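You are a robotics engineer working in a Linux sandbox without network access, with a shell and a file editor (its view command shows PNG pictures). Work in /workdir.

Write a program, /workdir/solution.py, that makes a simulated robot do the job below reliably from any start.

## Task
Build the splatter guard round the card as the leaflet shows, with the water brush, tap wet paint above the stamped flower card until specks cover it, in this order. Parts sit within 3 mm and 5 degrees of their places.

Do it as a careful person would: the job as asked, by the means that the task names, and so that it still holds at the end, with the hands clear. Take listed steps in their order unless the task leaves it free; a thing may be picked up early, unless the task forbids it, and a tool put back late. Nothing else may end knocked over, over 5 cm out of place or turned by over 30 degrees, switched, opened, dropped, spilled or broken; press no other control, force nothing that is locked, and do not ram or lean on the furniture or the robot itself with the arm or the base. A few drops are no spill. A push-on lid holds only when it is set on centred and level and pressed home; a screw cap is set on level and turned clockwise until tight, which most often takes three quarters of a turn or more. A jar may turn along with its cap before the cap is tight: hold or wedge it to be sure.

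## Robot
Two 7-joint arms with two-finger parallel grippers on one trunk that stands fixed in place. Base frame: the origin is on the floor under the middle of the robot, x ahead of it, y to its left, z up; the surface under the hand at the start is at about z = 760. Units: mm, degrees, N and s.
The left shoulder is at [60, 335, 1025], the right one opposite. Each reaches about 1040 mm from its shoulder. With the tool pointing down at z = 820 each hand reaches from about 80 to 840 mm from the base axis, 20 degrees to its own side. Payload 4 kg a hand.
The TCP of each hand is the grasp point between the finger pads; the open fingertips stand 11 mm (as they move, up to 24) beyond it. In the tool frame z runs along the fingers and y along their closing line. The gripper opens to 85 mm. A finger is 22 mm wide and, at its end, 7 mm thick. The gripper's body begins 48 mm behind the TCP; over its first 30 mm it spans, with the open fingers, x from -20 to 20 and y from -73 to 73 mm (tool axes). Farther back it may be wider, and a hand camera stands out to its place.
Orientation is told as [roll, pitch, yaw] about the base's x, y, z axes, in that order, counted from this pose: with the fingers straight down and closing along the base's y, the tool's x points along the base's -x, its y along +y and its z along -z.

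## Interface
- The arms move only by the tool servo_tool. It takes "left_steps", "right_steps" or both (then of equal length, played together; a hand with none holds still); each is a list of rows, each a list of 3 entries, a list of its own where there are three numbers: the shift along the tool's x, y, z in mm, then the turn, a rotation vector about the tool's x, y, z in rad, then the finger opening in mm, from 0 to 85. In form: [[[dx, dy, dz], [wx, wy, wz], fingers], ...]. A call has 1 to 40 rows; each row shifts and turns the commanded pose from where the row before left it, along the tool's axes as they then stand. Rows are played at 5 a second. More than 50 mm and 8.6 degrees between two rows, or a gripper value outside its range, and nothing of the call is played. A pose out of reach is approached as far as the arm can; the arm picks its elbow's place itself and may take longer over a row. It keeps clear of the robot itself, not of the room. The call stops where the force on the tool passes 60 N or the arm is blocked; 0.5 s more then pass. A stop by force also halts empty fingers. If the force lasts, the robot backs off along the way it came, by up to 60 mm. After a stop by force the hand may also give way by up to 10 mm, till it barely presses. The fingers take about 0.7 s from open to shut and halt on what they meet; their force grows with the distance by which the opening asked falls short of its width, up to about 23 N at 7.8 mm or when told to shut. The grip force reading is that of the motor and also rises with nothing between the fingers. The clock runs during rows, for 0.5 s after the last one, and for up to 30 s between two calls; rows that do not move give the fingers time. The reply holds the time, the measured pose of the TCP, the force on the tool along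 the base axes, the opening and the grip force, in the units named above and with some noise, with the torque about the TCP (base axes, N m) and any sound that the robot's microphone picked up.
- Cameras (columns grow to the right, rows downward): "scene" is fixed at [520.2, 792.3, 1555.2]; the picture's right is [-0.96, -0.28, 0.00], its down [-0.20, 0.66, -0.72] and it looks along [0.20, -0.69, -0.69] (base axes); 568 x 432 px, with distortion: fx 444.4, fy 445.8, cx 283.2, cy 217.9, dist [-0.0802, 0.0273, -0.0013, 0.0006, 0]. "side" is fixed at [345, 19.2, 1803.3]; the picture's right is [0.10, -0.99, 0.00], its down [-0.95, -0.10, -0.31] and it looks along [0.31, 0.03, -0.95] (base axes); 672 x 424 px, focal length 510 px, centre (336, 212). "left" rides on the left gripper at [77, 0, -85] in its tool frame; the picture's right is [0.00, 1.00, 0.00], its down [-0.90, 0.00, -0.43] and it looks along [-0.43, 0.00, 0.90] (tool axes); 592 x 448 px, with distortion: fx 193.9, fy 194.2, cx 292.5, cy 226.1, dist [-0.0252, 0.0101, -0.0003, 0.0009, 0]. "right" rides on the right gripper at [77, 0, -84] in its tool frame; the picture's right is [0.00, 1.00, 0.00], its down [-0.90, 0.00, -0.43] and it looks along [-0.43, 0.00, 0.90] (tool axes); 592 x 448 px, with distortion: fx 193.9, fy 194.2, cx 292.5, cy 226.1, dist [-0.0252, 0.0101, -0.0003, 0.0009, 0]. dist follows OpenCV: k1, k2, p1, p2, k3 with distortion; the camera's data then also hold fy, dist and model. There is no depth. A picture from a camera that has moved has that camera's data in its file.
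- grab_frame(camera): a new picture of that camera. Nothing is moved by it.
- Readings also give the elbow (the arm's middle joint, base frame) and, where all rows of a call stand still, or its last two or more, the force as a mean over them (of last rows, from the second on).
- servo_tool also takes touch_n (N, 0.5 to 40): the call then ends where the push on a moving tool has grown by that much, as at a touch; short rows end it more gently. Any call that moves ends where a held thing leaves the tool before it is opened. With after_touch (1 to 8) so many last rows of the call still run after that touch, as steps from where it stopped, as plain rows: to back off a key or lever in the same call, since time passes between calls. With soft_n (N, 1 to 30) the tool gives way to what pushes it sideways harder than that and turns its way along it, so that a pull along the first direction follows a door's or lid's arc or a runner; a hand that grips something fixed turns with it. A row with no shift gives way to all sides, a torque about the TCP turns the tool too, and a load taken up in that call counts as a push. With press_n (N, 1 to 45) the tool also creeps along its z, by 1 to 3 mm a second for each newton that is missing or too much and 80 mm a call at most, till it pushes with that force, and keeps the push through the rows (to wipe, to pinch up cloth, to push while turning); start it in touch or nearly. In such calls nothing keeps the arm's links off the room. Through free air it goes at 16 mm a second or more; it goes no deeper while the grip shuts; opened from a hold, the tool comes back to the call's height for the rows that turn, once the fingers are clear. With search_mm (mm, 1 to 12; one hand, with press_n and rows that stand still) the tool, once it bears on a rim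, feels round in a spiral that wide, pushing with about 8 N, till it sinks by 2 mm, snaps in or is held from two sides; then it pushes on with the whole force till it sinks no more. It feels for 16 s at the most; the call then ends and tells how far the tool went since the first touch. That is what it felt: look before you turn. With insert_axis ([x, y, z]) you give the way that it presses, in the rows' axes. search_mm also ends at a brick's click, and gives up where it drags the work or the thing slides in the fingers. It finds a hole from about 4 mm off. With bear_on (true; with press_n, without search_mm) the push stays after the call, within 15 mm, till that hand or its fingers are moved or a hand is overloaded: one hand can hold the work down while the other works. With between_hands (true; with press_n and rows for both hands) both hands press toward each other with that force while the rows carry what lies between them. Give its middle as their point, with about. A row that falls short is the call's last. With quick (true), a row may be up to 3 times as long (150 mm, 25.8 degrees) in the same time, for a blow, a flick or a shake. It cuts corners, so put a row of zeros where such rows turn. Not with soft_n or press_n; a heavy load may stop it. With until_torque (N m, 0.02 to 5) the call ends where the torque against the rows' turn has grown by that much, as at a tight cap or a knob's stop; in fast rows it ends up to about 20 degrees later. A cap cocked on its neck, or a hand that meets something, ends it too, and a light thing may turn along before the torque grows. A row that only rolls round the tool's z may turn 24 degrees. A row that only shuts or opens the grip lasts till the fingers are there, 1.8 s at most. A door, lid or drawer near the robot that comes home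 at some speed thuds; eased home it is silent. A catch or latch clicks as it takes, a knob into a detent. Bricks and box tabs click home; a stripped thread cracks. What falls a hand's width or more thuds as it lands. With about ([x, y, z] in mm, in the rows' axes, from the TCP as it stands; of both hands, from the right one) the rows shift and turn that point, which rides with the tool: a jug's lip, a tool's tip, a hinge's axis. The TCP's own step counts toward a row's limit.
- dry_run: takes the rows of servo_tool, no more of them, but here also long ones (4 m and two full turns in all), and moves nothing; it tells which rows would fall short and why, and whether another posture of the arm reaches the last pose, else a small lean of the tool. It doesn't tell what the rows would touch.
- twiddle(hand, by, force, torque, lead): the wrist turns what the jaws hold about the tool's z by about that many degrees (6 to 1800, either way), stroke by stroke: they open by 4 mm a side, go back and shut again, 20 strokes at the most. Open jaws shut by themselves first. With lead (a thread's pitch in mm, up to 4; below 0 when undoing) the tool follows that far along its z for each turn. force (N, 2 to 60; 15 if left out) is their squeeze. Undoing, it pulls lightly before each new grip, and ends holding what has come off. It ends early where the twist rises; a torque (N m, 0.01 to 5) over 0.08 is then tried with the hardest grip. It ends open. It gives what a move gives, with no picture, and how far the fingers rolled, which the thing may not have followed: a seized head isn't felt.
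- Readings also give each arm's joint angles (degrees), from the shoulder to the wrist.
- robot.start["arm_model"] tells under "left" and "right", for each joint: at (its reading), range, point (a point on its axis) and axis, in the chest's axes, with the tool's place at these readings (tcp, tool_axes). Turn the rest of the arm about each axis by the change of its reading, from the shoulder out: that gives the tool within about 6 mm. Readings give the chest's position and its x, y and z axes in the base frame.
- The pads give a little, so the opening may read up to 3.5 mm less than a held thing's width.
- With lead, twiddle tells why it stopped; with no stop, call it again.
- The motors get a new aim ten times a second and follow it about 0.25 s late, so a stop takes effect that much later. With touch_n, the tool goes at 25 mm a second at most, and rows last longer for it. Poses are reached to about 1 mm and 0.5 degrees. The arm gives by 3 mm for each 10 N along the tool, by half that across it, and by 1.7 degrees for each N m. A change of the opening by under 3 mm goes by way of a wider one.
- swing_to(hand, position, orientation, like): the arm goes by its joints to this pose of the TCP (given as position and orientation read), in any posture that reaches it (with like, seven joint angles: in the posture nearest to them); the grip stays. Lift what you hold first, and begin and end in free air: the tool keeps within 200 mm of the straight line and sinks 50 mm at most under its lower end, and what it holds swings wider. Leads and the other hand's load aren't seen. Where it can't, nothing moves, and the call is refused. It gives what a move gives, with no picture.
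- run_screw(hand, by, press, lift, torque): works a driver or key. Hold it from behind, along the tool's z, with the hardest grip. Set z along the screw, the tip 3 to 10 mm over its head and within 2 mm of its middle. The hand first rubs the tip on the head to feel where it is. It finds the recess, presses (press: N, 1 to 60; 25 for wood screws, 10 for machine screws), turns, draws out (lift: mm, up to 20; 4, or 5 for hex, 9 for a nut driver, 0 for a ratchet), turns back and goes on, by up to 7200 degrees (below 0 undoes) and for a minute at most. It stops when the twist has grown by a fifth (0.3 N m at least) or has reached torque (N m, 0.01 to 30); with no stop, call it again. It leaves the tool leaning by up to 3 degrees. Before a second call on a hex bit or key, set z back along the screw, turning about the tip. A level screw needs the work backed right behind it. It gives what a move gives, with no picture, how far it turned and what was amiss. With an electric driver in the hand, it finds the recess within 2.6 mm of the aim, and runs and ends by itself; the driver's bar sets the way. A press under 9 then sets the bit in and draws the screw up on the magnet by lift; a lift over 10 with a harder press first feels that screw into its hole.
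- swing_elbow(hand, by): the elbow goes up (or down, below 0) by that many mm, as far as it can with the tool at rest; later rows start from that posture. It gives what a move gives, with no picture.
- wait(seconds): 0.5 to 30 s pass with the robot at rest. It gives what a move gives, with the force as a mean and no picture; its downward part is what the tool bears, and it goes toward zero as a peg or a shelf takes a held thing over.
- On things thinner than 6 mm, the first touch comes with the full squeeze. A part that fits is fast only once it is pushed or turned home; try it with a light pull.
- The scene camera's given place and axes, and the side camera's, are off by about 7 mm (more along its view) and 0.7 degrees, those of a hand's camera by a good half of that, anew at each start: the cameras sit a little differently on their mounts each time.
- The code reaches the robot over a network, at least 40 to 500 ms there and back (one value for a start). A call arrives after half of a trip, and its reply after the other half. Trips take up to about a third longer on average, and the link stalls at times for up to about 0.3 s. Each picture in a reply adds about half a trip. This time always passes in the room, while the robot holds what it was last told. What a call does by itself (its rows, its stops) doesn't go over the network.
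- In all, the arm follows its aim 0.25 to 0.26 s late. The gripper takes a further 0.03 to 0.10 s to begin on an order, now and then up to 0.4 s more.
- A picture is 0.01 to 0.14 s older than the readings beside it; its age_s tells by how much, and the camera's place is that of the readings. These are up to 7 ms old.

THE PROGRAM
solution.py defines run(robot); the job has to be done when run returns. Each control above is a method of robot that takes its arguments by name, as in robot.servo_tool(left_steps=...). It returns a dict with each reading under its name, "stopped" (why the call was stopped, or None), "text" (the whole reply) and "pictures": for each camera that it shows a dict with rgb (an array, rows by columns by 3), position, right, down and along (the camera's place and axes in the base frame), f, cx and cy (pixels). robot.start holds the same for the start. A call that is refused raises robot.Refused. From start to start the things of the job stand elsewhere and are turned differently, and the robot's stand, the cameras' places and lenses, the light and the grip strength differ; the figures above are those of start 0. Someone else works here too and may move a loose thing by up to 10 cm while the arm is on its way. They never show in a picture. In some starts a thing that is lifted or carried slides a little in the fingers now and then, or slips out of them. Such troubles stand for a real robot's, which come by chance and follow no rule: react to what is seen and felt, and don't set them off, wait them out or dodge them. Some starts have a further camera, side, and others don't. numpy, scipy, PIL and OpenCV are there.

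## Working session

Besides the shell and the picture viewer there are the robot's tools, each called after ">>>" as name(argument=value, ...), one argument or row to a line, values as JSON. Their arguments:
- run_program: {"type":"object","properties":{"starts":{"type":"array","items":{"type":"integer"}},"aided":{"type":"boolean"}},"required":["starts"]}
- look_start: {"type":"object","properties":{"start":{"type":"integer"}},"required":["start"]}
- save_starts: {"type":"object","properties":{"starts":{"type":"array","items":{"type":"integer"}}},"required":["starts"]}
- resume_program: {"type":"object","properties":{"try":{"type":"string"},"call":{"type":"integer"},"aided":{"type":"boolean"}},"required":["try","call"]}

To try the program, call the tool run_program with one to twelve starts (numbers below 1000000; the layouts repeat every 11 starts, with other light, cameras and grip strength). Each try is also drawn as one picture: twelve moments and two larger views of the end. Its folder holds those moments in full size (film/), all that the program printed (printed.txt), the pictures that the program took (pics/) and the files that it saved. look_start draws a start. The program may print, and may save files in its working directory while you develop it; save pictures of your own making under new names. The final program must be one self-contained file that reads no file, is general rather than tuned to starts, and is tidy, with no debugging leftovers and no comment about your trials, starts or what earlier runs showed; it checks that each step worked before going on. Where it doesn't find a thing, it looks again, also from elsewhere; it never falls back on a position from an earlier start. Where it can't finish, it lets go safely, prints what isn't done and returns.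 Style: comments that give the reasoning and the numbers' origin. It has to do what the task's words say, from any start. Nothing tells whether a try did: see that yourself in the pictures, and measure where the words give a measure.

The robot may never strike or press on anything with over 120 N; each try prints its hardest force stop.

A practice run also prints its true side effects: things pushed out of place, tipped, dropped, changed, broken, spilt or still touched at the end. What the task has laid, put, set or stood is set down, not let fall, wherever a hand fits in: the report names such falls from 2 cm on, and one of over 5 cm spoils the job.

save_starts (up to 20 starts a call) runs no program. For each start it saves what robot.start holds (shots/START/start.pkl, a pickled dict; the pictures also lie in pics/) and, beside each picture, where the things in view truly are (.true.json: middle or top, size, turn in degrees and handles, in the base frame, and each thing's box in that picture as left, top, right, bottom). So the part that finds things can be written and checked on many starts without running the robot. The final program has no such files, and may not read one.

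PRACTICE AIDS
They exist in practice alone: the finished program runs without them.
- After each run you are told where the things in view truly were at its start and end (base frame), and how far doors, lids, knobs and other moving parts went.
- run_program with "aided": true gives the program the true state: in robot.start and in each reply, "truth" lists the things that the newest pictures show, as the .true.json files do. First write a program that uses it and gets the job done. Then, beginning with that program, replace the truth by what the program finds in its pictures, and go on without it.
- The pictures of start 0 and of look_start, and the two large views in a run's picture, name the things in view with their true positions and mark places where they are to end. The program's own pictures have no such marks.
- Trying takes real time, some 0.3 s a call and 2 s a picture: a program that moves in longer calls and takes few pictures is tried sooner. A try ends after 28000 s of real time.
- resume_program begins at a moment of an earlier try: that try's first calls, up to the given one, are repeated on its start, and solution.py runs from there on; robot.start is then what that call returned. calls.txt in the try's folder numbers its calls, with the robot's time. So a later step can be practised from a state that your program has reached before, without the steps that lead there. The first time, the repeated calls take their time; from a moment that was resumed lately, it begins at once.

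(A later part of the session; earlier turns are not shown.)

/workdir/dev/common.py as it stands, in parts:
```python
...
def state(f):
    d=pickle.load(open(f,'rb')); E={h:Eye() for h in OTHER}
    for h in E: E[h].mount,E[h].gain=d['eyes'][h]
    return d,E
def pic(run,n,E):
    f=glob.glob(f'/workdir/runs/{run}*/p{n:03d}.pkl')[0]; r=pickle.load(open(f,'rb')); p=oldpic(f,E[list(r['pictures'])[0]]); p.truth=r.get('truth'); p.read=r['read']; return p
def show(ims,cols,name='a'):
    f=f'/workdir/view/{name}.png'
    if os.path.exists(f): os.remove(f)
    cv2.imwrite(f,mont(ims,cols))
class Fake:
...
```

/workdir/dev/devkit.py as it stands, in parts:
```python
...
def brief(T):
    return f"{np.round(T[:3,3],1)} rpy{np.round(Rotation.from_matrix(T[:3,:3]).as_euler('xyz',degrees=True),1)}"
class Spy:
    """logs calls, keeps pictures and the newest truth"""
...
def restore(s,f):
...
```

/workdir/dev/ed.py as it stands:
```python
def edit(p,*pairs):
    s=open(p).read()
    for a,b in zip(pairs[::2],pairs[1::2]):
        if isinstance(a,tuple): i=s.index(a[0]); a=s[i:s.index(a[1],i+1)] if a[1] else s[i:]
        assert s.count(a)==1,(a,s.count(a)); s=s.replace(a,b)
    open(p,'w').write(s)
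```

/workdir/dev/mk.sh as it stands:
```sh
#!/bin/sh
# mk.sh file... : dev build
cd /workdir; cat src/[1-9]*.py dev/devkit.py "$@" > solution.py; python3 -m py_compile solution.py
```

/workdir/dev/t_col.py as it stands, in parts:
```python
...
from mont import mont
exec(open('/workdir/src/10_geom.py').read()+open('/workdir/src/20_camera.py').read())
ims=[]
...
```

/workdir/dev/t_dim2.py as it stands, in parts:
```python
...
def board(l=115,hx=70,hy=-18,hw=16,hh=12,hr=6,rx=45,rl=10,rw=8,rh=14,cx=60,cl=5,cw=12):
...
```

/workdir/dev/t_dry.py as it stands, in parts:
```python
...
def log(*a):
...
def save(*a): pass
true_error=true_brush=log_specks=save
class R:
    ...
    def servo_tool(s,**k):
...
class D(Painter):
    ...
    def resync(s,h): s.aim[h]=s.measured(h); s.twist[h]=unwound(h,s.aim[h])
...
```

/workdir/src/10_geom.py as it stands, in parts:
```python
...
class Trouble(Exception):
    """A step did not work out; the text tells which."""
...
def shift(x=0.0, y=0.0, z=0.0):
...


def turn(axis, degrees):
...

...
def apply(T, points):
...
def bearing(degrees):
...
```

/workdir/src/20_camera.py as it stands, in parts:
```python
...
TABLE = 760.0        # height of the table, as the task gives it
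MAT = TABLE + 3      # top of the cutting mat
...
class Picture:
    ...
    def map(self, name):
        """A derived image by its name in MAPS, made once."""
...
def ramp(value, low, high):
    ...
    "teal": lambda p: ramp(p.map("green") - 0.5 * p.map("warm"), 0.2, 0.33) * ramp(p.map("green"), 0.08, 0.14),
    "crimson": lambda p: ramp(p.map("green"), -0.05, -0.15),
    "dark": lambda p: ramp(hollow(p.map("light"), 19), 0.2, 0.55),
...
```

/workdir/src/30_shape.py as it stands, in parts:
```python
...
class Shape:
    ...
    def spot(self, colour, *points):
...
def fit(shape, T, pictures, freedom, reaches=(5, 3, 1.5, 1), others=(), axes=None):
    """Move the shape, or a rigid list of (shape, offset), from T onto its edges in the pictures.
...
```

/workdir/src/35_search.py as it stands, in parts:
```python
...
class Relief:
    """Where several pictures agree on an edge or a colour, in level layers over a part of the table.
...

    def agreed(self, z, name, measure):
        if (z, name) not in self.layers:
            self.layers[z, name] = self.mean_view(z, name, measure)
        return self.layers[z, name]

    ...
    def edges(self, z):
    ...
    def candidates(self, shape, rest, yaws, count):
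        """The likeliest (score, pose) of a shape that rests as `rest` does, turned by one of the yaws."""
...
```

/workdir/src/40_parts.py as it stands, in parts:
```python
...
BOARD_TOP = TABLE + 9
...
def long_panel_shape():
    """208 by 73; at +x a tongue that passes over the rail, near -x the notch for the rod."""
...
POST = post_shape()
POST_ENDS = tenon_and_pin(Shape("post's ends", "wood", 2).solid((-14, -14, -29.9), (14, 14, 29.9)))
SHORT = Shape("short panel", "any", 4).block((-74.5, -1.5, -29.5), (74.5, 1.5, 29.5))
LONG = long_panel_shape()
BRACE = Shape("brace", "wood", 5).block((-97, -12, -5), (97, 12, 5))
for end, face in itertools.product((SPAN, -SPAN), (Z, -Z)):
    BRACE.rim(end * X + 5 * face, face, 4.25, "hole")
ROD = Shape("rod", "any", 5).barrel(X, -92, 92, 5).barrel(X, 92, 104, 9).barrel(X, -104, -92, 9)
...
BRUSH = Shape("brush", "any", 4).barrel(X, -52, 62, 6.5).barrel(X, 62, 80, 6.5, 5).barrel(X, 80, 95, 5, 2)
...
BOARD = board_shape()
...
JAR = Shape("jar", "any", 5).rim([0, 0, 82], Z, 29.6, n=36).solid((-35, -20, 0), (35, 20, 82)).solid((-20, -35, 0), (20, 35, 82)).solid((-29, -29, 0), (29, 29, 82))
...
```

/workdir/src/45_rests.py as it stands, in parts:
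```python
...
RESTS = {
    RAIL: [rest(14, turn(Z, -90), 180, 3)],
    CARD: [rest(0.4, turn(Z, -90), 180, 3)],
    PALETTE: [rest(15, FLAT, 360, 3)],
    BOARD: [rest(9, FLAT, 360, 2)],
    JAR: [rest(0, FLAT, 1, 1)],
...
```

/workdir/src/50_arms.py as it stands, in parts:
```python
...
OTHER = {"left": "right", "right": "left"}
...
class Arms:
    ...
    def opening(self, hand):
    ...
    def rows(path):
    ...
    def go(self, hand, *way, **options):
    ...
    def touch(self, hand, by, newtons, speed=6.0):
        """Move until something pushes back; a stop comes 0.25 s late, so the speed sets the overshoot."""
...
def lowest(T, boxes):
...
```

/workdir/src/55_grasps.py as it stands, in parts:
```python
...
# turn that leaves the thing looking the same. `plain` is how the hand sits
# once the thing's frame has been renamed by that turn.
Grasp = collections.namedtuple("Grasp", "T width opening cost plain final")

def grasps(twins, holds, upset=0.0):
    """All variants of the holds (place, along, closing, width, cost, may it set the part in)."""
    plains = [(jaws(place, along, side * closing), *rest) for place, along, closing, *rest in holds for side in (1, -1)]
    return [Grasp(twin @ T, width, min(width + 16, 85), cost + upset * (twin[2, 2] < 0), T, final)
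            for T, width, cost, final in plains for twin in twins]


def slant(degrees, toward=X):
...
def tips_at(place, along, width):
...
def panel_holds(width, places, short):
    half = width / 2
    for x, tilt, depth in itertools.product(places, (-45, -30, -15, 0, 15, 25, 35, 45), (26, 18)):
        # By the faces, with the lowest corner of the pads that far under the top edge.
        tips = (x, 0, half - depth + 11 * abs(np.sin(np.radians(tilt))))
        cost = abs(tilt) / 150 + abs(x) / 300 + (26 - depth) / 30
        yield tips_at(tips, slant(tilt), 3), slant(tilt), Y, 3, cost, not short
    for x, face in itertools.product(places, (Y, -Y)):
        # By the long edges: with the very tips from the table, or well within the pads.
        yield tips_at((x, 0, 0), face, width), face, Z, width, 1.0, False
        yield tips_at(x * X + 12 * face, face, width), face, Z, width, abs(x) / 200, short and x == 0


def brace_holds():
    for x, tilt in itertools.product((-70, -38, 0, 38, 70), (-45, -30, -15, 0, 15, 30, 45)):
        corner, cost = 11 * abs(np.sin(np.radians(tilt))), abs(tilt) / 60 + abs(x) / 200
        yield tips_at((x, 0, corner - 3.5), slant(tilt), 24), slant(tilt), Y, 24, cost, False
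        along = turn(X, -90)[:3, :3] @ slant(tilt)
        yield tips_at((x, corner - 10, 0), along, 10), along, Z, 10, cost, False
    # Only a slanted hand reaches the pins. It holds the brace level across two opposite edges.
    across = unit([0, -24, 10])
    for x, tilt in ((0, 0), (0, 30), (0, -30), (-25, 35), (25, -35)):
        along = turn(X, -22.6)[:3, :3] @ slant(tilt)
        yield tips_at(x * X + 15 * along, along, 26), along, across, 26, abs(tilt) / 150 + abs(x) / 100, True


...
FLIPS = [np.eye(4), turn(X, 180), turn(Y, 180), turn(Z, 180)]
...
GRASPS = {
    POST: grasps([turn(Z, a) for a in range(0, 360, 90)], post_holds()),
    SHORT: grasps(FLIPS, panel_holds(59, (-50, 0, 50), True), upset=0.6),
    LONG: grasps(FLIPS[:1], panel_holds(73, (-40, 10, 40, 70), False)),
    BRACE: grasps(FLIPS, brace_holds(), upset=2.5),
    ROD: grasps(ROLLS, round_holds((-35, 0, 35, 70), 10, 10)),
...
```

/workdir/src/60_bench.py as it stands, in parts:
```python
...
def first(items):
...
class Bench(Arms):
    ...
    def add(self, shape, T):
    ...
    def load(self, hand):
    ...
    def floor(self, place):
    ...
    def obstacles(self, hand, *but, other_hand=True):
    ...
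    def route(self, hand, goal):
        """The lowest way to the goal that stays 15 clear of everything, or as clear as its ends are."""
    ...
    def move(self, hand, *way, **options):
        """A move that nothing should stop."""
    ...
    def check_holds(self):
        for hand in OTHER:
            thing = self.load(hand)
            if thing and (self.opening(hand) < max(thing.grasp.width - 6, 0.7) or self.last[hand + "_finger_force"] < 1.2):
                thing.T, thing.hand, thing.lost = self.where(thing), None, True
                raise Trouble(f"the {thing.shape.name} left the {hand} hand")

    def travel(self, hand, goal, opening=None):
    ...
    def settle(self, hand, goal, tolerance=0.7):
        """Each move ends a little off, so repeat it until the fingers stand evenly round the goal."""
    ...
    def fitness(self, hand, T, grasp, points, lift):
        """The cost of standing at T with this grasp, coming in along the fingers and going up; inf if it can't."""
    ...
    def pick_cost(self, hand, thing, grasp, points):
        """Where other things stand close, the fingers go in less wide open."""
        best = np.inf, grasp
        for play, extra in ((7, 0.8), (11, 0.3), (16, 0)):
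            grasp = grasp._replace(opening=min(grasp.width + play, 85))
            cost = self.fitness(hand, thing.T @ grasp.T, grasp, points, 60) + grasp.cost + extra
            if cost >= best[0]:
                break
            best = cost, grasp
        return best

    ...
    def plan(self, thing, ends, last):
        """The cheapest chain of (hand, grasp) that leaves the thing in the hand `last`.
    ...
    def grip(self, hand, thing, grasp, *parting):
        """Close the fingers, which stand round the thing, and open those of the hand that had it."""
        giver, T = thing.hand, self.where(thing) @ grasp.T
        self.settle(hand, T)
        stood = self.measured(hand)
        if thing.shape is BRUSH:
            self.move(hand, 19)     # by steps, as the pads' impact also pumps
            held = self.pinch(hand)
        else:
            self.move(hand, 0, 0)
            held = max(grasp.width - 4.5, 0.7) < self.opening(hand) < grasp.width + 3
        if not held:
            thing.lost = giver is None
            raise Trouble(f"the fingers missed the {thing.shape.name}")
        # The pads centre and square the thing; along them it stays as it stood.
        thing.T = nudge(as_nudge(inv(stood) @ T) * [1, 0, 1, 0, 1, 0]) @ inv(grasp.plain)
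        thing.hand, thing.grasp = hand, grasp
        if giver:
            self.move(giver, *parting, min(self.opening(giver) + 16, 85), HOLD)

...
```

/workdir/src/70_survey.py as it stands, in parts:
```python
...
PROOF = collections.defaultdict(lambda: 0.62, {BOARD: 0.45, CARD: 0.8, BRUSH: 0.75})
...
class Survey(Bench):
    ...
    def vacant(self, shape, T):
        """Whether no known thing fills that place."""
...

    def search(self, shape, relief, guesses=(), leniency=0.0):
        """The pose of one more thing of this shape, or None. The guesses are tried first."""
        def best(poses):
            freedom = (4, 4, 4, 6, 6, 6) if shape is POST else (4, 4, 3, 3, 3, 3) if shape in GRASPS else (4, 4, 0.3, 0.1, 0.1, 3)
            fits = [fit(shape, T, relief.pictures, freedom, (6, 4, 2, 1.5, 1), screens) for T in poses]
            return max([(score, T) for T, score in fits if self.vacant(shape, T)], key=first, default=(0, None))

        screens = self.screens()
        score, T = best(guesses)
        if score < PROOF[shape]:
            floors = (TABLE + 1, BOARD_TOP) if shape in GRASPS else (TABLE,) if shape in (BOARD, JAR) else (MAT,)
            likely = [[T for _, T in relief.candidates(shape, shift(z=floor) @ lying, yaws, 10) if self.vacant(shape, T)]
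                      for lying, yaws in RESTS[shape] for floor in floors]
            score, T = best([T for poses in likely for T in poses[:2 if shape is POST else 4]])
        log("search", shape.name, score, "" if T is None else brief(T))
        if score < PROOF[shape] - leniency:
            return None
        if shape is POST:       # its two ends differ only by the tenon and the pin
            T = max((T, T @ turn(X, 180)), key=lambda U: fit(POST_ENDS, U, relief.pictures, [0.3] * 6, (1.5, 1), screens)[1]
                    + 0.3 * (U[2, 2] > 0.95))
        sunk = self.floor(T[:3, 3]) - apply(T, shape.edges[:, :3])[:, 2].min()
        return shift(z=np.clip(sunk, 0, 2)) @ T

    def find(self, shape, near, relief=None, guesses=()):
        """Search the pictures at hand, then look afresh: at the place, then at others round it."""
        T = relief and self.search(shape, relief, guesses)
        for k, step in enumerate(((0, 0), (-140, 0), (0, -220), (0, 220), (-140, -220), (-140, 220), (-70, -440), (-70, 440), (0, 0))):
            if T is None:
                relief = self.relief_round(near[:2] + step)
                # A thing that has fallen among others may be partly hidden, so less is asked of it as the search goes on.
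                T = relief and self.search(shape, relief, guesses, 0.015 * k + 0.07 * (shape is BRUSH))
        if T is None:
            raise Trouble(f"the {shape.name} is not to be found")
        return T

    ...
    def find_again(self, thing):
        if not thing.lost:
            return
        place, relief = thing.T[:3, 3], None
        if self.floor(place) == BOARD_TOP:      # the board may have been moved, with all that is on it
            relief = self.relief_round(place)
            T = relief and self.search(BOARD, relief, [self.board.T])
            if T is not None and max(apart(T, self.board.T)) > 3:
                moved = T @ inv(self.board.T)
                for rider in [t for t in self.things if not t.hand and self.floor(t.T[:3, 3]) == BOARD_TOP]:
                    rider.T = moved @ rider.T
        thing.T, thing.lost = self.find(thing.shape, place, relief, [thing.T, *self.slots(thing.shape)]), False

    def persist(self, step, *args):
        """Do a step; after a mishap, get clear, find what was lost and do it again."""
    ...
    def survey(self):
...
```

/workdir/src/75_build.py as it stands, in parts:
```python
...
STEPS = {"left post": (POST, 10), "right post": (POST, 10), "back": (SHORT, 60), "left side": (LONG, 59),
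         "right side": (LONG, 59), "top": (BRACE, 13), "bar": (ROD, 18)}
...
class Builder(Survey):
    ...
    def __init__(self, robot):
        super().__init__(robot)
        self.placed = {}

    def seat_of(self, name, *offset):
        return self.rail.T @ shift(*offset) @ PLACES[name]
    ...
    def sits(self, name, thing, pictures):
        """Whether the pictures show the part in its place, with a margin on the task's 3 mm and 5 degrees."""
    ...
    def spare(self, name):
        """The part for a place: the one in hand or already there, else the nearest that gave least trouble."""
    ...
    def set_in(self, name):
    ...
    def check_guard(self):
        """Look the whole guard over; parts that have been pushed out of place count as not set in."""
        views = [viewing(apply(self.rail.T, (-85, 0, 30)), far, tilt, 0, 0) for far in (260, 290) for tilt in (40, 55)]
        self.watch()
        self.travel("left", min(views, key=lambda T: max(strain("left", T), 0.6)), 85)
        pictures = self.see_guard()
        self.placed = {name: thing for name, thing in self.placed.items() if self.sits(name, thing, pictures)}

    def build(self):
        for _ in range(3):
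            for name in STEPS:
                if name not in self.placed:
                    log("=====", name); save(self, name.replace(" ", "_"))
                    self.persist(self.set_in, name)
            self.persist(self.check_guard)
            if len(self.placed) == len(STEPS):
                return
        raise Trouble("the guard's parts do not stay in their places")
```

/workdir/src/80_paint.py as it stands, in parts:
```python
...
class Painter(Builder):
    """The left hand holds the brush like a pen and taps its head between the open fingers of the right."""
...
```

View /workdir/view/a.png

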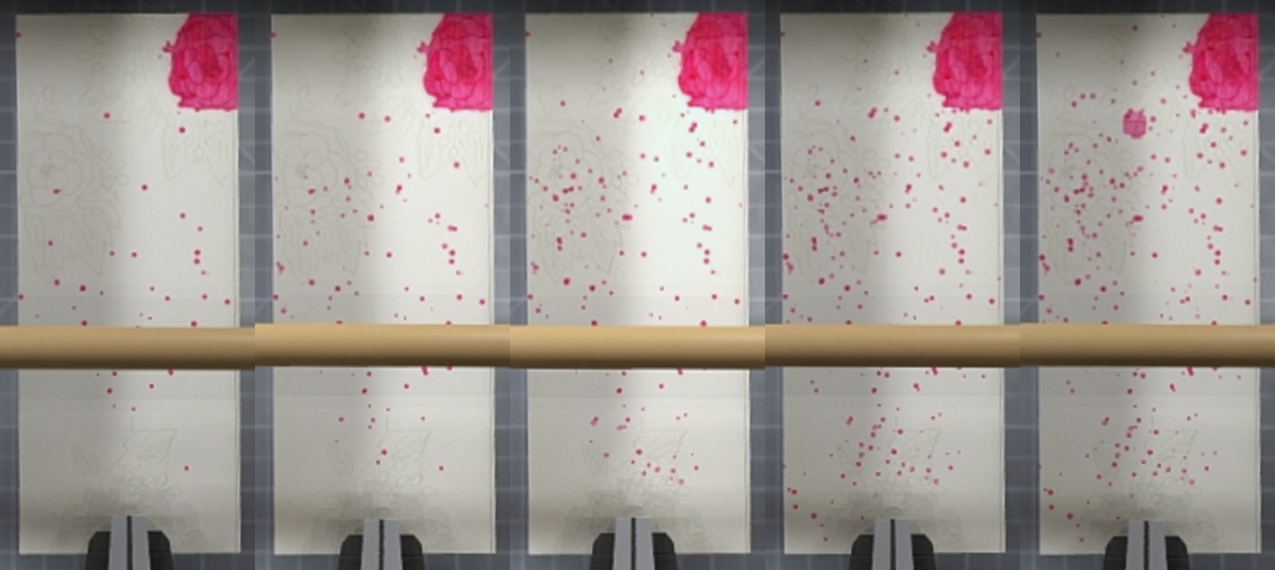

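```bash
cd /workdir; python3 - <<'E'
exec(open('dev/ed.py').read())
edit('src/55_grasps.py',
'''# once the thing's frame has been renamed by that turn.
Grasp = collections.namedtuple("Grasp", "T width opening cost plain final")''',
'''# once the thing's frame has been renamed by that turn. With a `final` grasp
# the part can be set in. With `feel` the fingers go on until they meet the table.
Grasp = collections.namedtuple("Grasp", "T width opening cost plain final feel", defaults=[False])''',
'''(place, along, closing, width, cost, may it set the part in)''','''(place, along, closing, width, cost, final, feel)''',
'''< 0), T, final)
            for T, width, cost, final in plains''','''< 0), T, *flags)
            for T, width, cost, *flags in plains''',
('        yield tips_at(tips, slant(tilt), 3)','\n\n\ndef brace_holds'),
'''        yield tips_at(tips, slant(tilt), 3), slant(tilt), Y, 3, cost, not short
        if not short and depth == 26:       # a long panel that has fallen may be upside down
            yield tips_at(np.multiply(tips, (1, 1, -1)), slant(180 - tilt), 3), slant(180 - tilt), Y, 3, cost, False
    for x, face in itertools.product((-1.1 * width - 4, *places, 1.1 * width + 4), (Y, -Y)):
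        # By the long edges: well within the pads, or from the table with the very tips. A panel that
        # lies on something is taken askew, so that the finger at its low edge stands flat on the table.
        yield tips_at(x * X + 12 * face, face, width), face, Z, width, abs(x) / 200, short and x == 0
        for askew, low in [(0, Z), *itertools.product((6, 12, 20, 28), (Z, -Z))]:
            c, s, _ = bearing(askew)
            along, closing, span = c * face + s * low, c * low - s * face, c * width + 3 * s
            tips = x * X + half * low - 1.5 * face - span / 2 * closing
            yield tips_at(tips, along, span), along, closing, round(span), 1 + abs(x) / 150, False, True''')
edit('src/60_bench.py',
'self.opening(hand) < max(thing.grasp.width - 6, 0.7) or','self.opening(hand) < 1 or',
'''True
                raise Trouble(f"the {thing.shape.name} left''','''True
                self.go(hand, self.order[hand] + 6)
                raise Trouble(f"the {thing.shape.name} left''',
'held = max(grasp.width - 4.5, 0.7)','held = max(grasp.width - 4.5, 1)',
'''        self.settle(hand, T)
        stood''','''        self.settle(hand, T)
        if grasp.feel:      # nearly shut first, as the fingertips swing down while they close
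            self.move(hand, grasp.width + 6)
            self.touch(hand, 9 * T[:3, 2], 2)
        stood''',
'''        for play, extra in ((7, 0.8), (11, 0.3), (16, 0)):''','''        for play, extra in ((7, 0.8), (11, 0.3), (16, 0)):''')
open('src/45_rests.py','a').write('''

def tumbles(shape):
    """Further ways in which a fallen thing may lie: level on a block or on panels, or leaning on something."""
    lying = RESTS[shape][shape is POST][0]
    rolls = {LONG: range(-72, 91, 18), SHORT: range(-72, 91, 18), BRACE: (-45, 0, 45, 90), POST: (-30, 0, 30)}.get(shape, [0])
    pitches = {POST: (0, 15, 35), BRUSH: range(-45, 46, 9)}.get(shape, (0, 7, 14, 21, 29, 38))
    turned = [turn(Y, pitch) @ turn(X, roll) @ lying for pitch, roll in itertools.product(pitches, rolls)]
    return [shift(z=up) @ lying for up in (12, 20, 50, 75)] + [shift(z=-lowest(T, shape.boxes)) @ T for T in turned]
''')
edit('src/70_survey.py',
('    def search(self','    def find(self'),'''    def search(self, shape, relief, guesses=(), leniency=0.0):
        """The pose of one more thing of this shape, or None. The guesses are tried first."""
        def best(poses):
            freedom = (4, 4, 4, 6, 6, 6) if shape in GRASPS else (4, 4, 0.3, 0.1, 0.1, 3)
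            fits = [fit(shape, T, relief.pictures, freedom, (6, 4, 2, 1.5, 1), screens) for T in poses]
            return max([(score, T) for T, score in fits if self.vacant(shape, T)], key=first, default=(0, None))

        screens = self.screens()
        score, T = best(guesses)
        if score < PROOF[shape]:
            floors = (TABLE + 1, BOARD_TOP) if shape in GRASPS else (TABLE,) if shape in (BOARD, JAR) else (MAT,)
            likely = [[T for _, T in relief.candidates(shape, shift(z=floor) @ lying, yaws, 10) if self.vacant(shape, T)]
                      for lying, yaws in RESTS[shape] for floor in floors]
            score, T = best([T for poses in likely for T in poses[:2 if shape is POST else 4]])
        log("search", shape.name, score, "" if T is None else brief(T))
        if score < 0.8 and shape in GRASPS and self.mishaps:
            rough = relief.coarser()
            likely = [c for lying in tumbles(shape) for c in rough.candidates(shape, shift(z=MAT) @ lying, range(0, 360, 4), 4)]
            poses = [U for _, U in sorted(likely, key=first, reverse=True) if self.vacant(shape, U)][:40]
            score, T = max((score, T), best(poses), key=first)
            log("tumbled", shape.name, score, "" if T is None else brief(T))
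        if shape is LONG and T is not None:     # only its notch and its tongue tell which way round it lies
            score, T = best([T @ flip @ shift(x) for flip in FLIPS for x in (0, -8, 8)])
        if score < PROOF[shape] - leniency:
            return None
        if shape is POST:       # its two ends differ only by the tenon and the pin
            T = max((T, T @ turn(X, 180)), key=lambda U: fit(POST_ENDS, U, relief.pictures, [0.3] * 6, (1.5, 1), screens)[1]
                    + 0.3 * (U[2, 2] > 0.95))
        corners = apply(T, shape.edges[:, :3])
        low = corners[corners[:, 2].argmin()]
        log("  found", score, brief(T), true_thing(self, shape))
        return shift(z=np.clip(self.floor(low) - low[2], 0, 2)) @ T

''',
'''            T = relief and self.search(BOARD, relief, [self.board.T])
''','''            self.board.lost = True
            T = relief and self.search(BOARD, relief, [self.board.T])
            self.board.lost = False
''',
'''        place, relief = thing.T[:3, 3], None
''','''        save(self, "lost")
        place, relief = thing.T[:3, 3], None
''')
edit('src/35_search.py','''    def agreed(self''','''    def coarser(self):
        return Relief(self.pictures, (self.xs[0], self.ys[0]), (self.xs[-1], self.ys[-1]), 1.7 * self.step)

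    def agreed(self''')
edit('src/75_build.py',
'''        self.placed = {}
''','''        self.placed = {}
        self.checked = 0        # the count of mishaps when the guard was last looked over
''',
('''    def build(self)''','''            self.persist(self.check_guard)'''),'''    def next_part(self):
        # The side panels stand loosely, so a mishap may have shifted them.
        if self.checked < self.mishaps and len(self.placed) > 3 and not any(map(self.load, OTHER)):
            self.check_guard()
        name = next(name for name in STEPS if name not in self.placed)
        log("=====", name); save(self, name.replace(" ", "_"))
        self.set_in(name)

    def build(self):
        for _ in range(3):
            while len(self.placed) < len(STEPS):
                self.persist(self.next_part)
''',
'''if self.sits(name, thing, pictures)}
''','''if self.sits(name, thing, pictures)}
        self.checked = self.mishaps
''')
open('dev/devkit.py','a').write('''def true_thing(s,shape):
    w=shape.name.split()[0]
    return 'TRUE',[(t['centre'],t.get('yaw'),t.get('tilt')) for k,v in getattr(s.robot,'seen',{}).items() if w in k and 'cover' not in k for t in v]
''')
edit('dev/t_dry.py','true_error=true_brush','true_error=true_thing=true_brush')
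E
cat > dev/main_d.py <<'E'
import traceback
class Dropper(Painter):
    def travel(s,hand,goal,opening=None):
        t=s.load(hand)
        if t and id(t) not in DROPPED and not (t.shape is SHORT and hand=='left') and (hand=='left' or t.shape is SHORT or RNG.random()<.5):
            DROPPED.add(id(t))
            if RNG.random()<CHANCE[t.shape]:
                path=s.path(hand,s.route(hand,goal)); k=RNG.integers(0,max(len(path)-2,1)); rows=s.rows(path[:k+5]); w=min(s.opening(hand)+8,85)
                for r in rows[k:]: r[2]=w
                log('DROP',t.shape.name,hand,k,len(path))
                s.last=s.robot.servo_tool(**{hand+'_steps':rows}); s.order[hand]=w; s.resync(hand); s.move(hand,0,0)
        super().travel(hand,goal,opening)
DROPPED=set(); CHANCE={POST:.4,SHORT:.7,LONG:1,BRACE:1,ROD:1,BRUSH:1}
def run(robot):
    global RNG
    RNG=np.random.default_rng(int(robot.start['left_position'][0]*100)+1)
    j=Dropper(Spy(robot))
    try: j.survey(); j.build()
    except Exception: log(traceback.format_exc())
E
python3 dev/t_dry.py 13 2>&1 | sed 's/(-\?[0-9]*, [0-9]*)h[0-9]* //g'
cat > dev/t_lost.py <<'E'
exec(open('/workdir/dev/common.py').read())
exec(open('/workdir/dev/devkit.py').read().split('def restore')[1].join(['def restore','']).split('def true_error')[0])
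def true_thing(s,shape):
    w=shape.name.split()[0]; return 'TRUE',{(tuple(t['centre']),t.get('yaw'),t.get('tilt')) for p in P for t in p.truth or [] if w in t['name'] and 'cover' not in t['name']}
def save(*a): pass
def setup(run,state_,ns):
    global P
    f=glob.glob(f'/workdir/runs/{run}/{state_}*.state')[0]; d,E=state(f); j=Painter(Fake(d['read'])); restore(j,f)
    P=[pic(run,n,j.eyes) for n in ns]; j.last=P[-1].read if P else j.last
    return j
E
python3 - <<'E'
exec(open('/workdir/dev/t_lost.py').read())
j=setup('062_start107','right_side',[195,197,199,201]); t=j.spare('right side'); t.lost=True
r=Relief(P,(420,-50),(920,450)); t0=time.time()
t.T=j.search(LONG,r); t.lost=False; print(time.time()-t0)
rough=r.coarser(); t0=time.time(); L=sorted([c for l in tumbles(LONG) for c in rough.candidates(LONG,shift(z=MAT)@l,range(0,360,4),4)],key=first,reverse=True); print(time.time()-t0)
for s,T in [c for c in L if j.vacant(LONG,c[1])][:6]: print(s,brief(T))
goal,points=j.seat_of('right side'),j.obstacles('left',t,other_hand=False); t0=time.time()
c=j.plan(t,lambda g: j.fitness('left',goal@g.plain,g,points,90) if g.final else np.inf,'left'); print(time.time()-t0,brief(t.T@c[0][1].T),c[0][1].width,len(GRASPS[LONG]),len(GRASPS[SHORT]))
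E
```

```text
/workdir/src/60_bench.py:333: UserWarning: Gimbal lock detected. Setting third angle to zero since it is not possible to uniquely determine all angles.
  for hand, grasp in self.plan(thing, ends, last):
13 | post 3.3/2 | post 1.8/1 | short 2.3/2 | long  0.2/1 | long  0.2/1 | brace 3.1/2 | rod 1.4/1 | brush 2.4/2 | brush 2.4/2 == 726s 104 pics cpu 18
search long panel 0.89 [635.7 146.9 770.4] rpy[-103.4    0.6   -0.1]
  found 0.9 [635.6 146.9 770.5] rpy[-103.7    0.6   -0. ] ('TRUE', {((635.0, 147.0, 772.0), 0.0, 102), ((666.0, 358.0, 799.0), 0.0, 0)})
3.170246124267578
6.196270704269409
0.61017245054245 [641.  230.8 798.2] rpy[162.   0.   0.]
0.6087194085121155 [671.6 230.8 798.2] rpy[ 18.   0. 180.]
0.5970448851585388 [627.4 230.8 798.2] rpy[162.   0.   0.]
0.5875845551490784 [761.5 252.4 811.9] rpy[180.   7.  84.]
0.5874114632606506 [755.4 235.8 804.9] rpy[36.  7. 84.]
0.5822224020957947 [755.4 256.2 804.9] rpy[36.  7. 84.]
plan long panel 5.04 [('[-84.3  -9.5  -2. ] rpy[-78.   0.   0.]', 85), ('[10.   0.  34.7] rpy[180.   0.   0.]', 19)]
0.7616047859191895 [551.4 147.3 783. ] rpy[178.3   0.6  -0. ] 72 432 1184
```

```bash
cd /workdir; python3 - <<'E'
exec(open('/workdir/dev/t_lost.py').read())
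j=setup('062_start107','right_side',[195,199]); Q=list(P)
j=setup('061_start101','right_side',[int(f[-7:-4]) for f in sorted(glob.glob('runs/061_start101/p*.pkl'))[-3:-2]]); Q+=P
ims=[np.clip(p.map('balanced'),0,255).astype(np.uint8)[...,::-1] for p in Q]
for p in Q:
    m=cv2.GaussianBlur(p.map('log')@np.float32([-1,1.3,-.3]),(0,0),1); ims.append(cv2.applyColorMap((ramp(m,-.05,.25)*255).astype(np.uint8),cv2.COLORMAP_JET))
show([cv2.resize(i,None,fx=.75,fy=.75) for i in ims],3)
E
```

```text
(no output)
```

View /workdir/view/a.png

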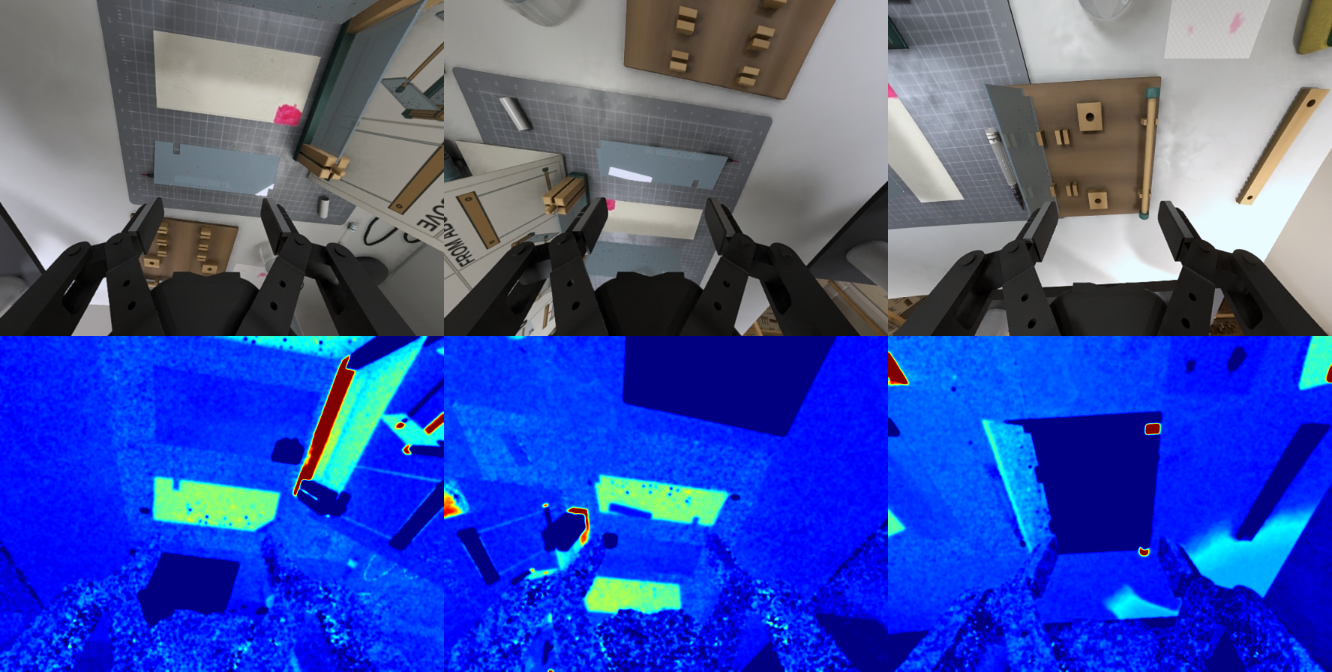

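```bash
cd /workdir; python3 - <<'E'
exec(open('dev/ed.py').read())
edit('src/20_camera.py','''    "crimson":''','''    # The panels are half clear: they look 0.1 bluer than grey over the mat, and neither grey nor brown over wood.
    "tinted": lambda p: 0.3 + 0.7 * ramp(np.abs(p.map("log") @ np.float32([-1, 1.3, -0.3])), 0.03, 0.075) * (1 - p.map("wood")),
    "crimson":''')
edit('src/40_parts.py','''LONG = long_panel_shape()
''','''LONG = long_panel_shape()
for panel, half in ((SHORT, 65), (LONG, 90)):
    panel.spot("tinted", *itertools.product(np.linspace(-half, half, 4), [0], (-22, 0, 22)))
''')
edit('src/70_survey.py','range(0, 360, 4), 4)]','range(0, 360, 4), 8)]')
E
python3 - <<'E'
exec(open('/workdir/dev/t_lost.py').read())
for a in (('062_start107','right_side',[195,197,199,201]),('061_start101','right_side',[int(f[-7:-4]) for f in sorted(glob.glob('runs/061_start101/p*.pkl'))[-5:-1]])):
    j=setup(*a); t=j.spare('right side'); t.lost=True; j.mishaps=1
    r=Relief(P,(420,-250),(920,250)); t0=time.time()
    t.T=j.search(LONG,r);  print(time.time()-t0)
    rough=r.coarser(); t0=time.time(); L=sorted([c for l in tumbles(LONG) for c in rough.candidates(LONG,shift(z=MAT)@l,range(0,360,4),8)],key=first,reverse=True); print(time.time()-t0)
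    for s,T in [c for c in L if j.vacant(LONG,c[1])][:6]: print(s,brief(T))
E
```

```text
search long panel 0.89 [635.7 146.9 770.4] rpy[-103.4    0.6   -0.1]
  found 0.9 [635.6 146.9 770.5] rpy[-103.7    0.6   -0. ] ('TRUE', {((635.0, 147.0, 772.0), 0.0, 102), ((666.0, 358.0, 799.0), 0.0, 0)})
2.990705728530884
7.294286489486694
0.4751937687397003 [641.  148.3 775.7] rpy[72.  0.  0.]
0.4408550262451172 [637.6 148.3 775.7] rpy[108.   0. 180.]
0.4179622530937195 [634.2 144.4 764.5] rpy[ 90.   0. 180.]
0.3558924198150635 [641.  147.8 776.5] rpy[ 90.   0. 180.]
0.335799902677536 [630.6 147.8 777.2] rpy[ 90.   7. 180.]
0.2997540235519409 [634.2 151.2 784.5] rpy[ 90.   0. 180.]
search long panel 0.56 [668.    3.2 768.9] rpy[-90.7   1.6  -2.1]
tumbled long panel 0.81 [650.1 -30.5 809.6] rpy[177.   -0.3  -3.1]
  found 0.88 [650.2 -30.5 809.6] rpy[-3.  -0.3 -3.1] ('TRUE', {((650.0, -31.0, 809.0), -3.0, 3), ((716.0, 259.0, 800.0), -1.0, 4)})
13.838123321533203
9.000879526138306
0.15440712869167328 [644.5  -0.6 805.9] rpy[144.   7. 172.]
0.14078599214553833 [641.1 -37.2 810.6] rpy[162.   7.   0.]
0.14004024863243103 [630.9  -0.6 805.9] rpy[144.   7. 172.]
0.1396762579679489 [634.1 -27.1 811.9] rpy[180.   7.  -4.]
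0.135696142911911 [620.5 -27.1 811.9] rpy[180.   7.  -4.]
0.13515423238277435 [647.8  -7.4 815.7] rpy[36. 14.  8.]
```

```bash
cd /workdir; dev/mk.sh dev/main_d.py; (nohup sh -c 'for i in $(seq 40); do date; free -m | sed -n 2p; ps -eo pcpu,rss,args --sort=-pcpu | head -5 | cut -c1-150; sleep 90; done' > /tmp/mon.txt 2>&1 &)
```

```text
(no output)
```

>>> run_program(
  starts=[103,104,110,111],
  aided=true,
)

```text
start 103: the program ran to its end; ended at 678 s after 275 calls; force stops 0; side effects: none; picture: runs/063_start103/film.png
truly, at the start (base frame, mm): grooved post middle [552.0, -289.0, 801.0], turned -176.0 degrees; long guard panel middle [627.0, -41.0, 805.0], turned 0.0 degrees; grooved post middle [628.0, -324.0, 801.0], turned 136.0 degrees; long guard panel middle [627.0, -79.0, 805.0], turned 0.0 degrees; short guard panel middle [623.0, -117.0, 798.0], turned 0.0 degrees; wooden guard brace middle [622.0, -206.0, 774.0], turned 0.0 degrees; wooden tapping rod middle [622.0, -241.0, 786.0], turned -90.0 degrees; water brush middle [660.0, 66.0, 770.0], turned 90.0 degrees; stamped flower card middle [693.0, 228.0, 763.0], its own corners [[585.0, 272.0, 763.0], [586.0, 183.0, 763.0], [802.0, 185.0, 763.0], [801.0, 273.0, 763.0]], 100% lying open; water brush head middle [590.0, 66.0, 770.0], turned 90.0 degrees; small project board middle [623.0, -141.0, 773.0], turned -90.0 degrees; sponge middle [795.0, -375.0, 776.0]
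truly, at the end (base frame, mm): grooved post middle [826.0, 309.0, 808.0], turned -90.0 degrees; long guard panel middle [642.0, 45.0, 773.0], turned 7.0 degrees; grooved post middle [826.0, 148.0, 808.0], turned -180.0 degrees; long guard panel middle [658.0, 27.0, 772.0], turned -1.0 degrees; short guard panel middle [826.0, 229.0, 806.0], turned -90.0 degrees; wooden guard brace middle [622.0, -206.0, 774.0], turned 0.0 degrees; wooden tapping rod middle [622.0, -241.0, 786.0], turned -90.0 degrees; water brush middle [660.0, 77.0, 770.0], turned -96.0 degrees; stamped flower card middle [693.0, 228.0, 763.0], its own corners [[585.0, 272.0, 763.0], [586.0, 183.0, 763.0], [802.0, 185.0, 763.0], [801.0, 273.0, 763.0]], 100% lying open; water brush head middle [591.0, 84.0, 770.0], turned -96.0 degrees; water brush tuft middle [559.0, 87.0, 770.0], turned to 0.0 degrees (shut 0.0, open 65.0); small project board middle [623.0, -141.0, 773.0], turned -90.0 degrees; rinse jar middle [850.0, -100.0, 801.0], turned -90.0 degrees; brush cover middle [906.0, 44.0, 771.0], turned 20.0 degrees; green guard rail middle [827.0, 229.0, 770.0], turned -90.0 degrees; cutting mat middle [751.0, 300.0, 761.0], turned -90.0 degrees
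truly, parts that move: water brush tuft turns from 0 (shut) to 65 (open) degrees: 0 at the start, -0.1 to 0 on the way, 0 at the end; black lamp head turns from 0 (shut) to 35 (open) degrees: -0 at the start, -0 to -0 on the way, -0 at the end
Mishap: the post left the left hand.
Mishap: the short panel left the right hand.
Mishap: the long panel left the left hand.
Mishap: the long panel left the left hand.
Mishap: the long panel is not where it was.
Mishap: no hand can get at the long panel.
Mishap: the long panel is not where it was.
Mishap: no hand can get at the long panel.

start 104: the program ran to its end; ended at 570 s after 207 calls; force stops 0; side effects: none; picture: runs/063_start104/film.png
truly, at the start (base frame, mm): grooved post middle [562.0, -167.0, 810.0], turned 177.0 degrees; long guard panel middle [591.0, -35.0, 805.0], turned 0.0 degrees; grooved post middle [663.0, -212.0, 796.0], turned -179.0 degrees; long guard panel middle [591.0, -73.0, 805.0], turned 0.0 degrees; short guard panel middle [587.0, -111.0, 798.0], turned 0.0 degrees; wooden guard brace middle [551.0, -308.0, 765.0], turned 176.0 degrees; wooden tapping rod middle [587.0, -235.0, 786.0], turned -90.0 degrees; water brush middle [610.0, 66.0, 770.0], turned 90.0 degrees; stamped flower card middle [643.0, 229.0, 763.0], its own corners [[535.0, 272.0, 763.0], [536.0, 183.0, 763.0], [752.0, 185.0, 763.0], [751.0, 274.0, 763.0]], 100% lying open; water brush head middle [540.0, 66.0, 770.0], turned 90.0 degrees; small project board middle [587.0, -135.0, 773.0], turned -90.0 degrees; cutting mat middle [701.0, 300.0, 761.0], turned -90.0 degrees
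truly, at the end (base frame, mm): grooved post middle [776.0, 309.0, 808.0], turned -90.0 degrees; long guard panel middle [591.0, -35.0, 805.0], turned 0.0 degrees; grooved post middle [777.0, 149.0, 808.0], turned 180.0 degrees; long guard panel middle [591.0, -75.0, 806.0], turned 0.0 degrees; short guard panel middle [538.0, -66.0, 798.0], turned 0.0 degrees; wooden guard brace middle [551.0, -308.0, 765.0], turned 176.0 degrees; wooden tapping rod middle [587.0, -235.0, 786.0], turned -90.0 degrees; water brush middle [688.0, 144.0, 770.0], turned 32.0 degrees; stamped flower card middle [643.0, 228.0, 763.0], its own corners [[535.0, 272.0, 763.0], [536.0, 183.0, 763.0], [752.0, 185.0, 763.0], [751.0, 274.0, 763.0]], 100% lying open; small project board middle [587.0, -135.0, 773.0], turned -90.0 degrees; water brush head middle [651.0, 204.0, 770.0], turned 32.0 degrees; rinse jar middle [800.0, -100.0, 801.0], turned -90.0 degrees; water brush tuft middle [635.0, 231.0, 770.0], turned to -0.0 degrees (shut 0.0, open 65.0); porcelain palette middle [620.0, 485.0, 771.0], turned -55.0 degrees; brush cover middle [856.0, 44.0, 771.0], turned 20.0 degrees; paper towel middle [775.0, -230.0, 760.0], its own corners [[721.0, -169.0, 760.0], [710.0, -278.0, 760.0], [829.0, -291.0, 760.0], [840.0, -182.0, 760.0]], 100% lying open
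truly, parts that move: water brush tuft turns from 0 (shut) to 65 (open) degrees: 0 at the start, 0 to 0 on the way, -0 at the end; white lamp head turns from 0 (shut) to 35 (open) degrees: -0 at the start, -0 to -0 on the way, -0 at the end
Mishap: the post left the right hand.
Mishap: the short panel left the right hand.
Mishap: no hand can get at the short panel.
Mishap: the fingers missed the short panel.
Mishap: no hand can get at the short panel.
Mishap: the short panel has shifted, so the grasp is to be chosen anew.
Mishap: the fingers missed the short panel.

start 110: the program ran to its end; ended at 530 s after 209 calls; force stops 0; side effects: none; picture: runs/063_start110/film.png
truly, at the start (base frame, mm): grooved post middle [617.0, -103.0, 812.0], turned -90.0 degrees; long guard panel middle [691.0, 15.0, 805.0], turned 0.0 degrees; grooved post middle [618.0, -248.0, 801.0], turned -38.0 degrees; long guard panel middle [691.0, -23.0, 805.0], turned 0.0 degrees; short guard panel middle [687.0, -61.0, 798.0], turned 0.0 degrees; wooden guard brace middle [687.0, -150.0, 774.0], turned 0.0 degrees; wooden tapping rod middle [687.0, -186.0, 786.0], turned -90.0 degrees; water brush middle [710.0, 116.0, 770.0], turned 90.0 degrees; stamped flower card middle [743.0, 278.0, 763.0], its own corners [[635.0, 322.0, 763.0], [636.0, 233.0, 763.0], [852.0, 235.0, 763.0], [851.0, 323.0, 763.0]], 100% lying open; water brush head middle [640.0, 116.0, 770.0], turned 90.0 degrees; small project board middle [687.0, -85.0, 773.0], turned -90.0 degrees
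truly, at the end (base frame, mm): grooved post middle [875.0, 360.0, 808.0], turned 0.0 degrees; long guard panel middle [735.0, 203.0, 765.0], turned 3.0 degrees; grooved post middle [876.0, 199.0, 808.0], turned 1.0 degrees; long guard panel middle [724.0, 182.0, 768.0], turned 2.0 degrees; short guard panel middle [876.0, 278.0, 806.0], turned -90.0 degrees; wooden guard brace middle [687.0, -150.0, 774.0], turned 0.0 degrees; wooden tapping rod middle [687.0, -186.0, 786.0], turned -90.0 degrees; water brush middle [710.0, 116.0, 770.0], turned 90.0 degrees; stamped flower card middle [750.0, 277.0, 770.0], its own corners [[640.0, 315.0, 770.0], [645.0, 227.0, 767.0], [860.0, 239.0, 763.0], [856.0, 326.0, 774.0]], 100% lying open; cutting mat middle [801.0, 350.0, 761.0], turned -90.0 degrees; green guard rail middle [876.0, 279.0, 770.0], turned -90.0 degrees; water brush head middle [640.0, 116.0, 770.0], turned 90.0 degrees; splatter guard leaflet middle [984.0, 360.0, 902.0], turned -90.0 degrees; porcelain palette middle [720.0, 535.0, 771.0], turned -55.0 degrees; brush cover middle [956.0, 94.0, 771.0], turned 20.0 degrees; craft heat tool middle [1095.0, 250.0, 786.0], turned -90.0 degrees
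truly, parts that move: water brush tuft turns from 0 (shut) to 65 (open) degrees: 0 at the start, 0 to 0 on the way, 0 at the end; black lamp head turns from 0 (shut) to 35 (open) degrees: -0 at the start, -0 to -0 on the way, -0 at the end
Mishap: the short panel left the right hand.
Mishap: the long panel left the left hand.
Mishap: the long panel has shifted, so the grasp is to be chosen anew.
Mishap: no hand can get at the long panel.
Mishap: the long panel has shifted, so the grasp is to be chosen anew.
Mishap: no hand can get at the long panel.
Mishap: the long panel left the left hand.

start 111: the program ran to its end; ended at 659 s after 248 calls; force stops 0; side effects: guard side1 is still touched; picture: runs/063_start111/film.png
truly, at the start (base frame, mm): grooved post middle [741.0, -101.0, 774.0], turned -85.0 degrees; long guard panel middle [596.0, 8.0, 805.0], turned 0.0 degrees; grooved post middle [607.0, -244.0, 801.0], turned 145.0 degrees; long guard panel middle [595.0, -30.0, 805.0], turned 0.0 degrees; short guard panel middle [591.0, -68.0, 798.0], turned 0.0 degrees; wooden guard brace middle [591.0, -158.0, 774.0], turned 0.0 degrees; wooden tapping rod middle [591.0, -193.0, 786.0], turned -90.0 degrees; water brush middle [610.0, 116.0, 770.0], turned 90.0 degrees; stamped flower card middle [643.0, 278.0, 763.0], its own corners [[535.0, 322.0, 763.0], [536.0, 233.0, 763.0], [752.0, 235.0, 763.0], [751.0, 323.0, 763.0]], 100% lying open; water brush head middle [540.0, 116.0, 770.0], turned 90.0 degrees; small project board middle [591.0, -92.0, 773.0], turned -90.0 degrees; sponge middle [745.0, -325.0, 776.0]; cutting mat middle [701.0, 350.0, 761.0], turned -90.0 degrees; green guard rail middle [776.0, 279.0,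 770.0], turned -90.0 degrees; rinse jar middle [800.0, -50.0, 801.0], turned -90.0 degrees; paper towel middle [775.0, -180.0, 760.0], its own corners [[721.0, -119.0, 760.0], [710.0, -229.0, 760.0], [829.0, -241.0, 760.0], [840.0, -132.0, 760.0]], 100% lying open
truly, at the end (base frame, mm): grooved post middle [776.0, 359.0, 808.0], turned -90.0 degrees; long guard panel middle [595.0, 33.0, 768.0], turned 1.0 degrees; grooved post middle [776.0, 199.0, 808.0], turned -180.0 degrees; long guard panel middle [499.0, 109.0, 898.0], turned 1.0 degrees; short guard panel middle [776.0, 279.0, 806.0], turned -90.0 degrees; wooden guard brace middle [587.0, -184.0, 774.0], turned -1.0 degrees; wooden tapping rod middle [586.0, -220.0, 786.0], turned -91.0 degrees; water brush middle [609.0, 125.0, 770.0], turned 65.0 degrees; stamped flower card middle [642.0, 275.0, 763.0], its own corners [[534.0, 318.0, 763.0], [535.0, 229.0, 763.0], [751.0, 231.0, 763.0], [750.0, 320.0, 763.0]], 100% lying open; water brush tuft middle [518.0, 168.0, 770.0], turned to -0.1 degrees (shut 0.0, open 65.0); water brush head middle [546.0, 155.0, 770.0], turned 65.0 degrees; small project board middle [589.0, -121.0, 773.0], turned -91.0 degrees; cutting mat middle [701.0, 350.0, 761.0], turned -90.0 degrees; green guard rail middle [776.0, 279.0, 770.0], turned -90.0 degrees; rinse jar middle [800.0, -50.0, 801.0], turned -90.0 degrees; brush cover middle [856.0, 94.0, 771.0], turned 20.0 degrees
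truly, parts that move: water brush tuft turns from 0 (shut) to 65 (open) degrees: 0 at the start, -0.1 to 0 on the way, -0.1 at the end
Mishap: the short panel left the right hand.
Mishap: the short panel left the left hand.
Mishap: the long panel left the left hand.
Mishap: the long panel left the left hand.
Mishap: the long panel left the left hand.
Mishap: the right hand was stopped: stopped in row 1 (right hand): the held thing left the tool; the commanded pose is now the measured one.
Mishap: the fingers missed the long panel.
Mishap: the long panel has shifted, so the grasp is to be chosen anew.
```

```bash
cd /workdir; ls -ld --time-style=full-iso runs/063*/{p001.pkl,log.txt} | cut -c30-; sed -n 15,21p /tmp/mon.txt; df -h /workdir | tail -1
```

```text
19 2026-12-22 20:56:43.873857532 +0000 runs/063_start103/log.txt
23 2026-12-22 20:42:25.961114936 +0000 runs/063_start103/p001.pkl
75 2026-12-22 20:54:35.145852102 +0000 runs/063_start104/log.txt
49 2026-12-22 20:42:28.881000174 +0000 runs/063_start104/p001.pkl
22 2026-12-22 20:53:27.821849263 +0000 runs/063_start110/log.txt
32 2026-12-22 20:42:26.849142381 +0000 runs/063_start110/p001.pkl
91 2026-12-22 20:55:57.745855586 +0000 runs/063_start111/log.txt
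48 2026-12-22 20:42:28.203804330 +0000 runs/063_start111/p001.pkl
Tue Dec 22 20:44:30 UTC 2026
Mem:            3984        2073        1663          13         472        1911
%CPU   RSS COMMAND
/dev/vda        252G  3.8G   78G   5% /
```

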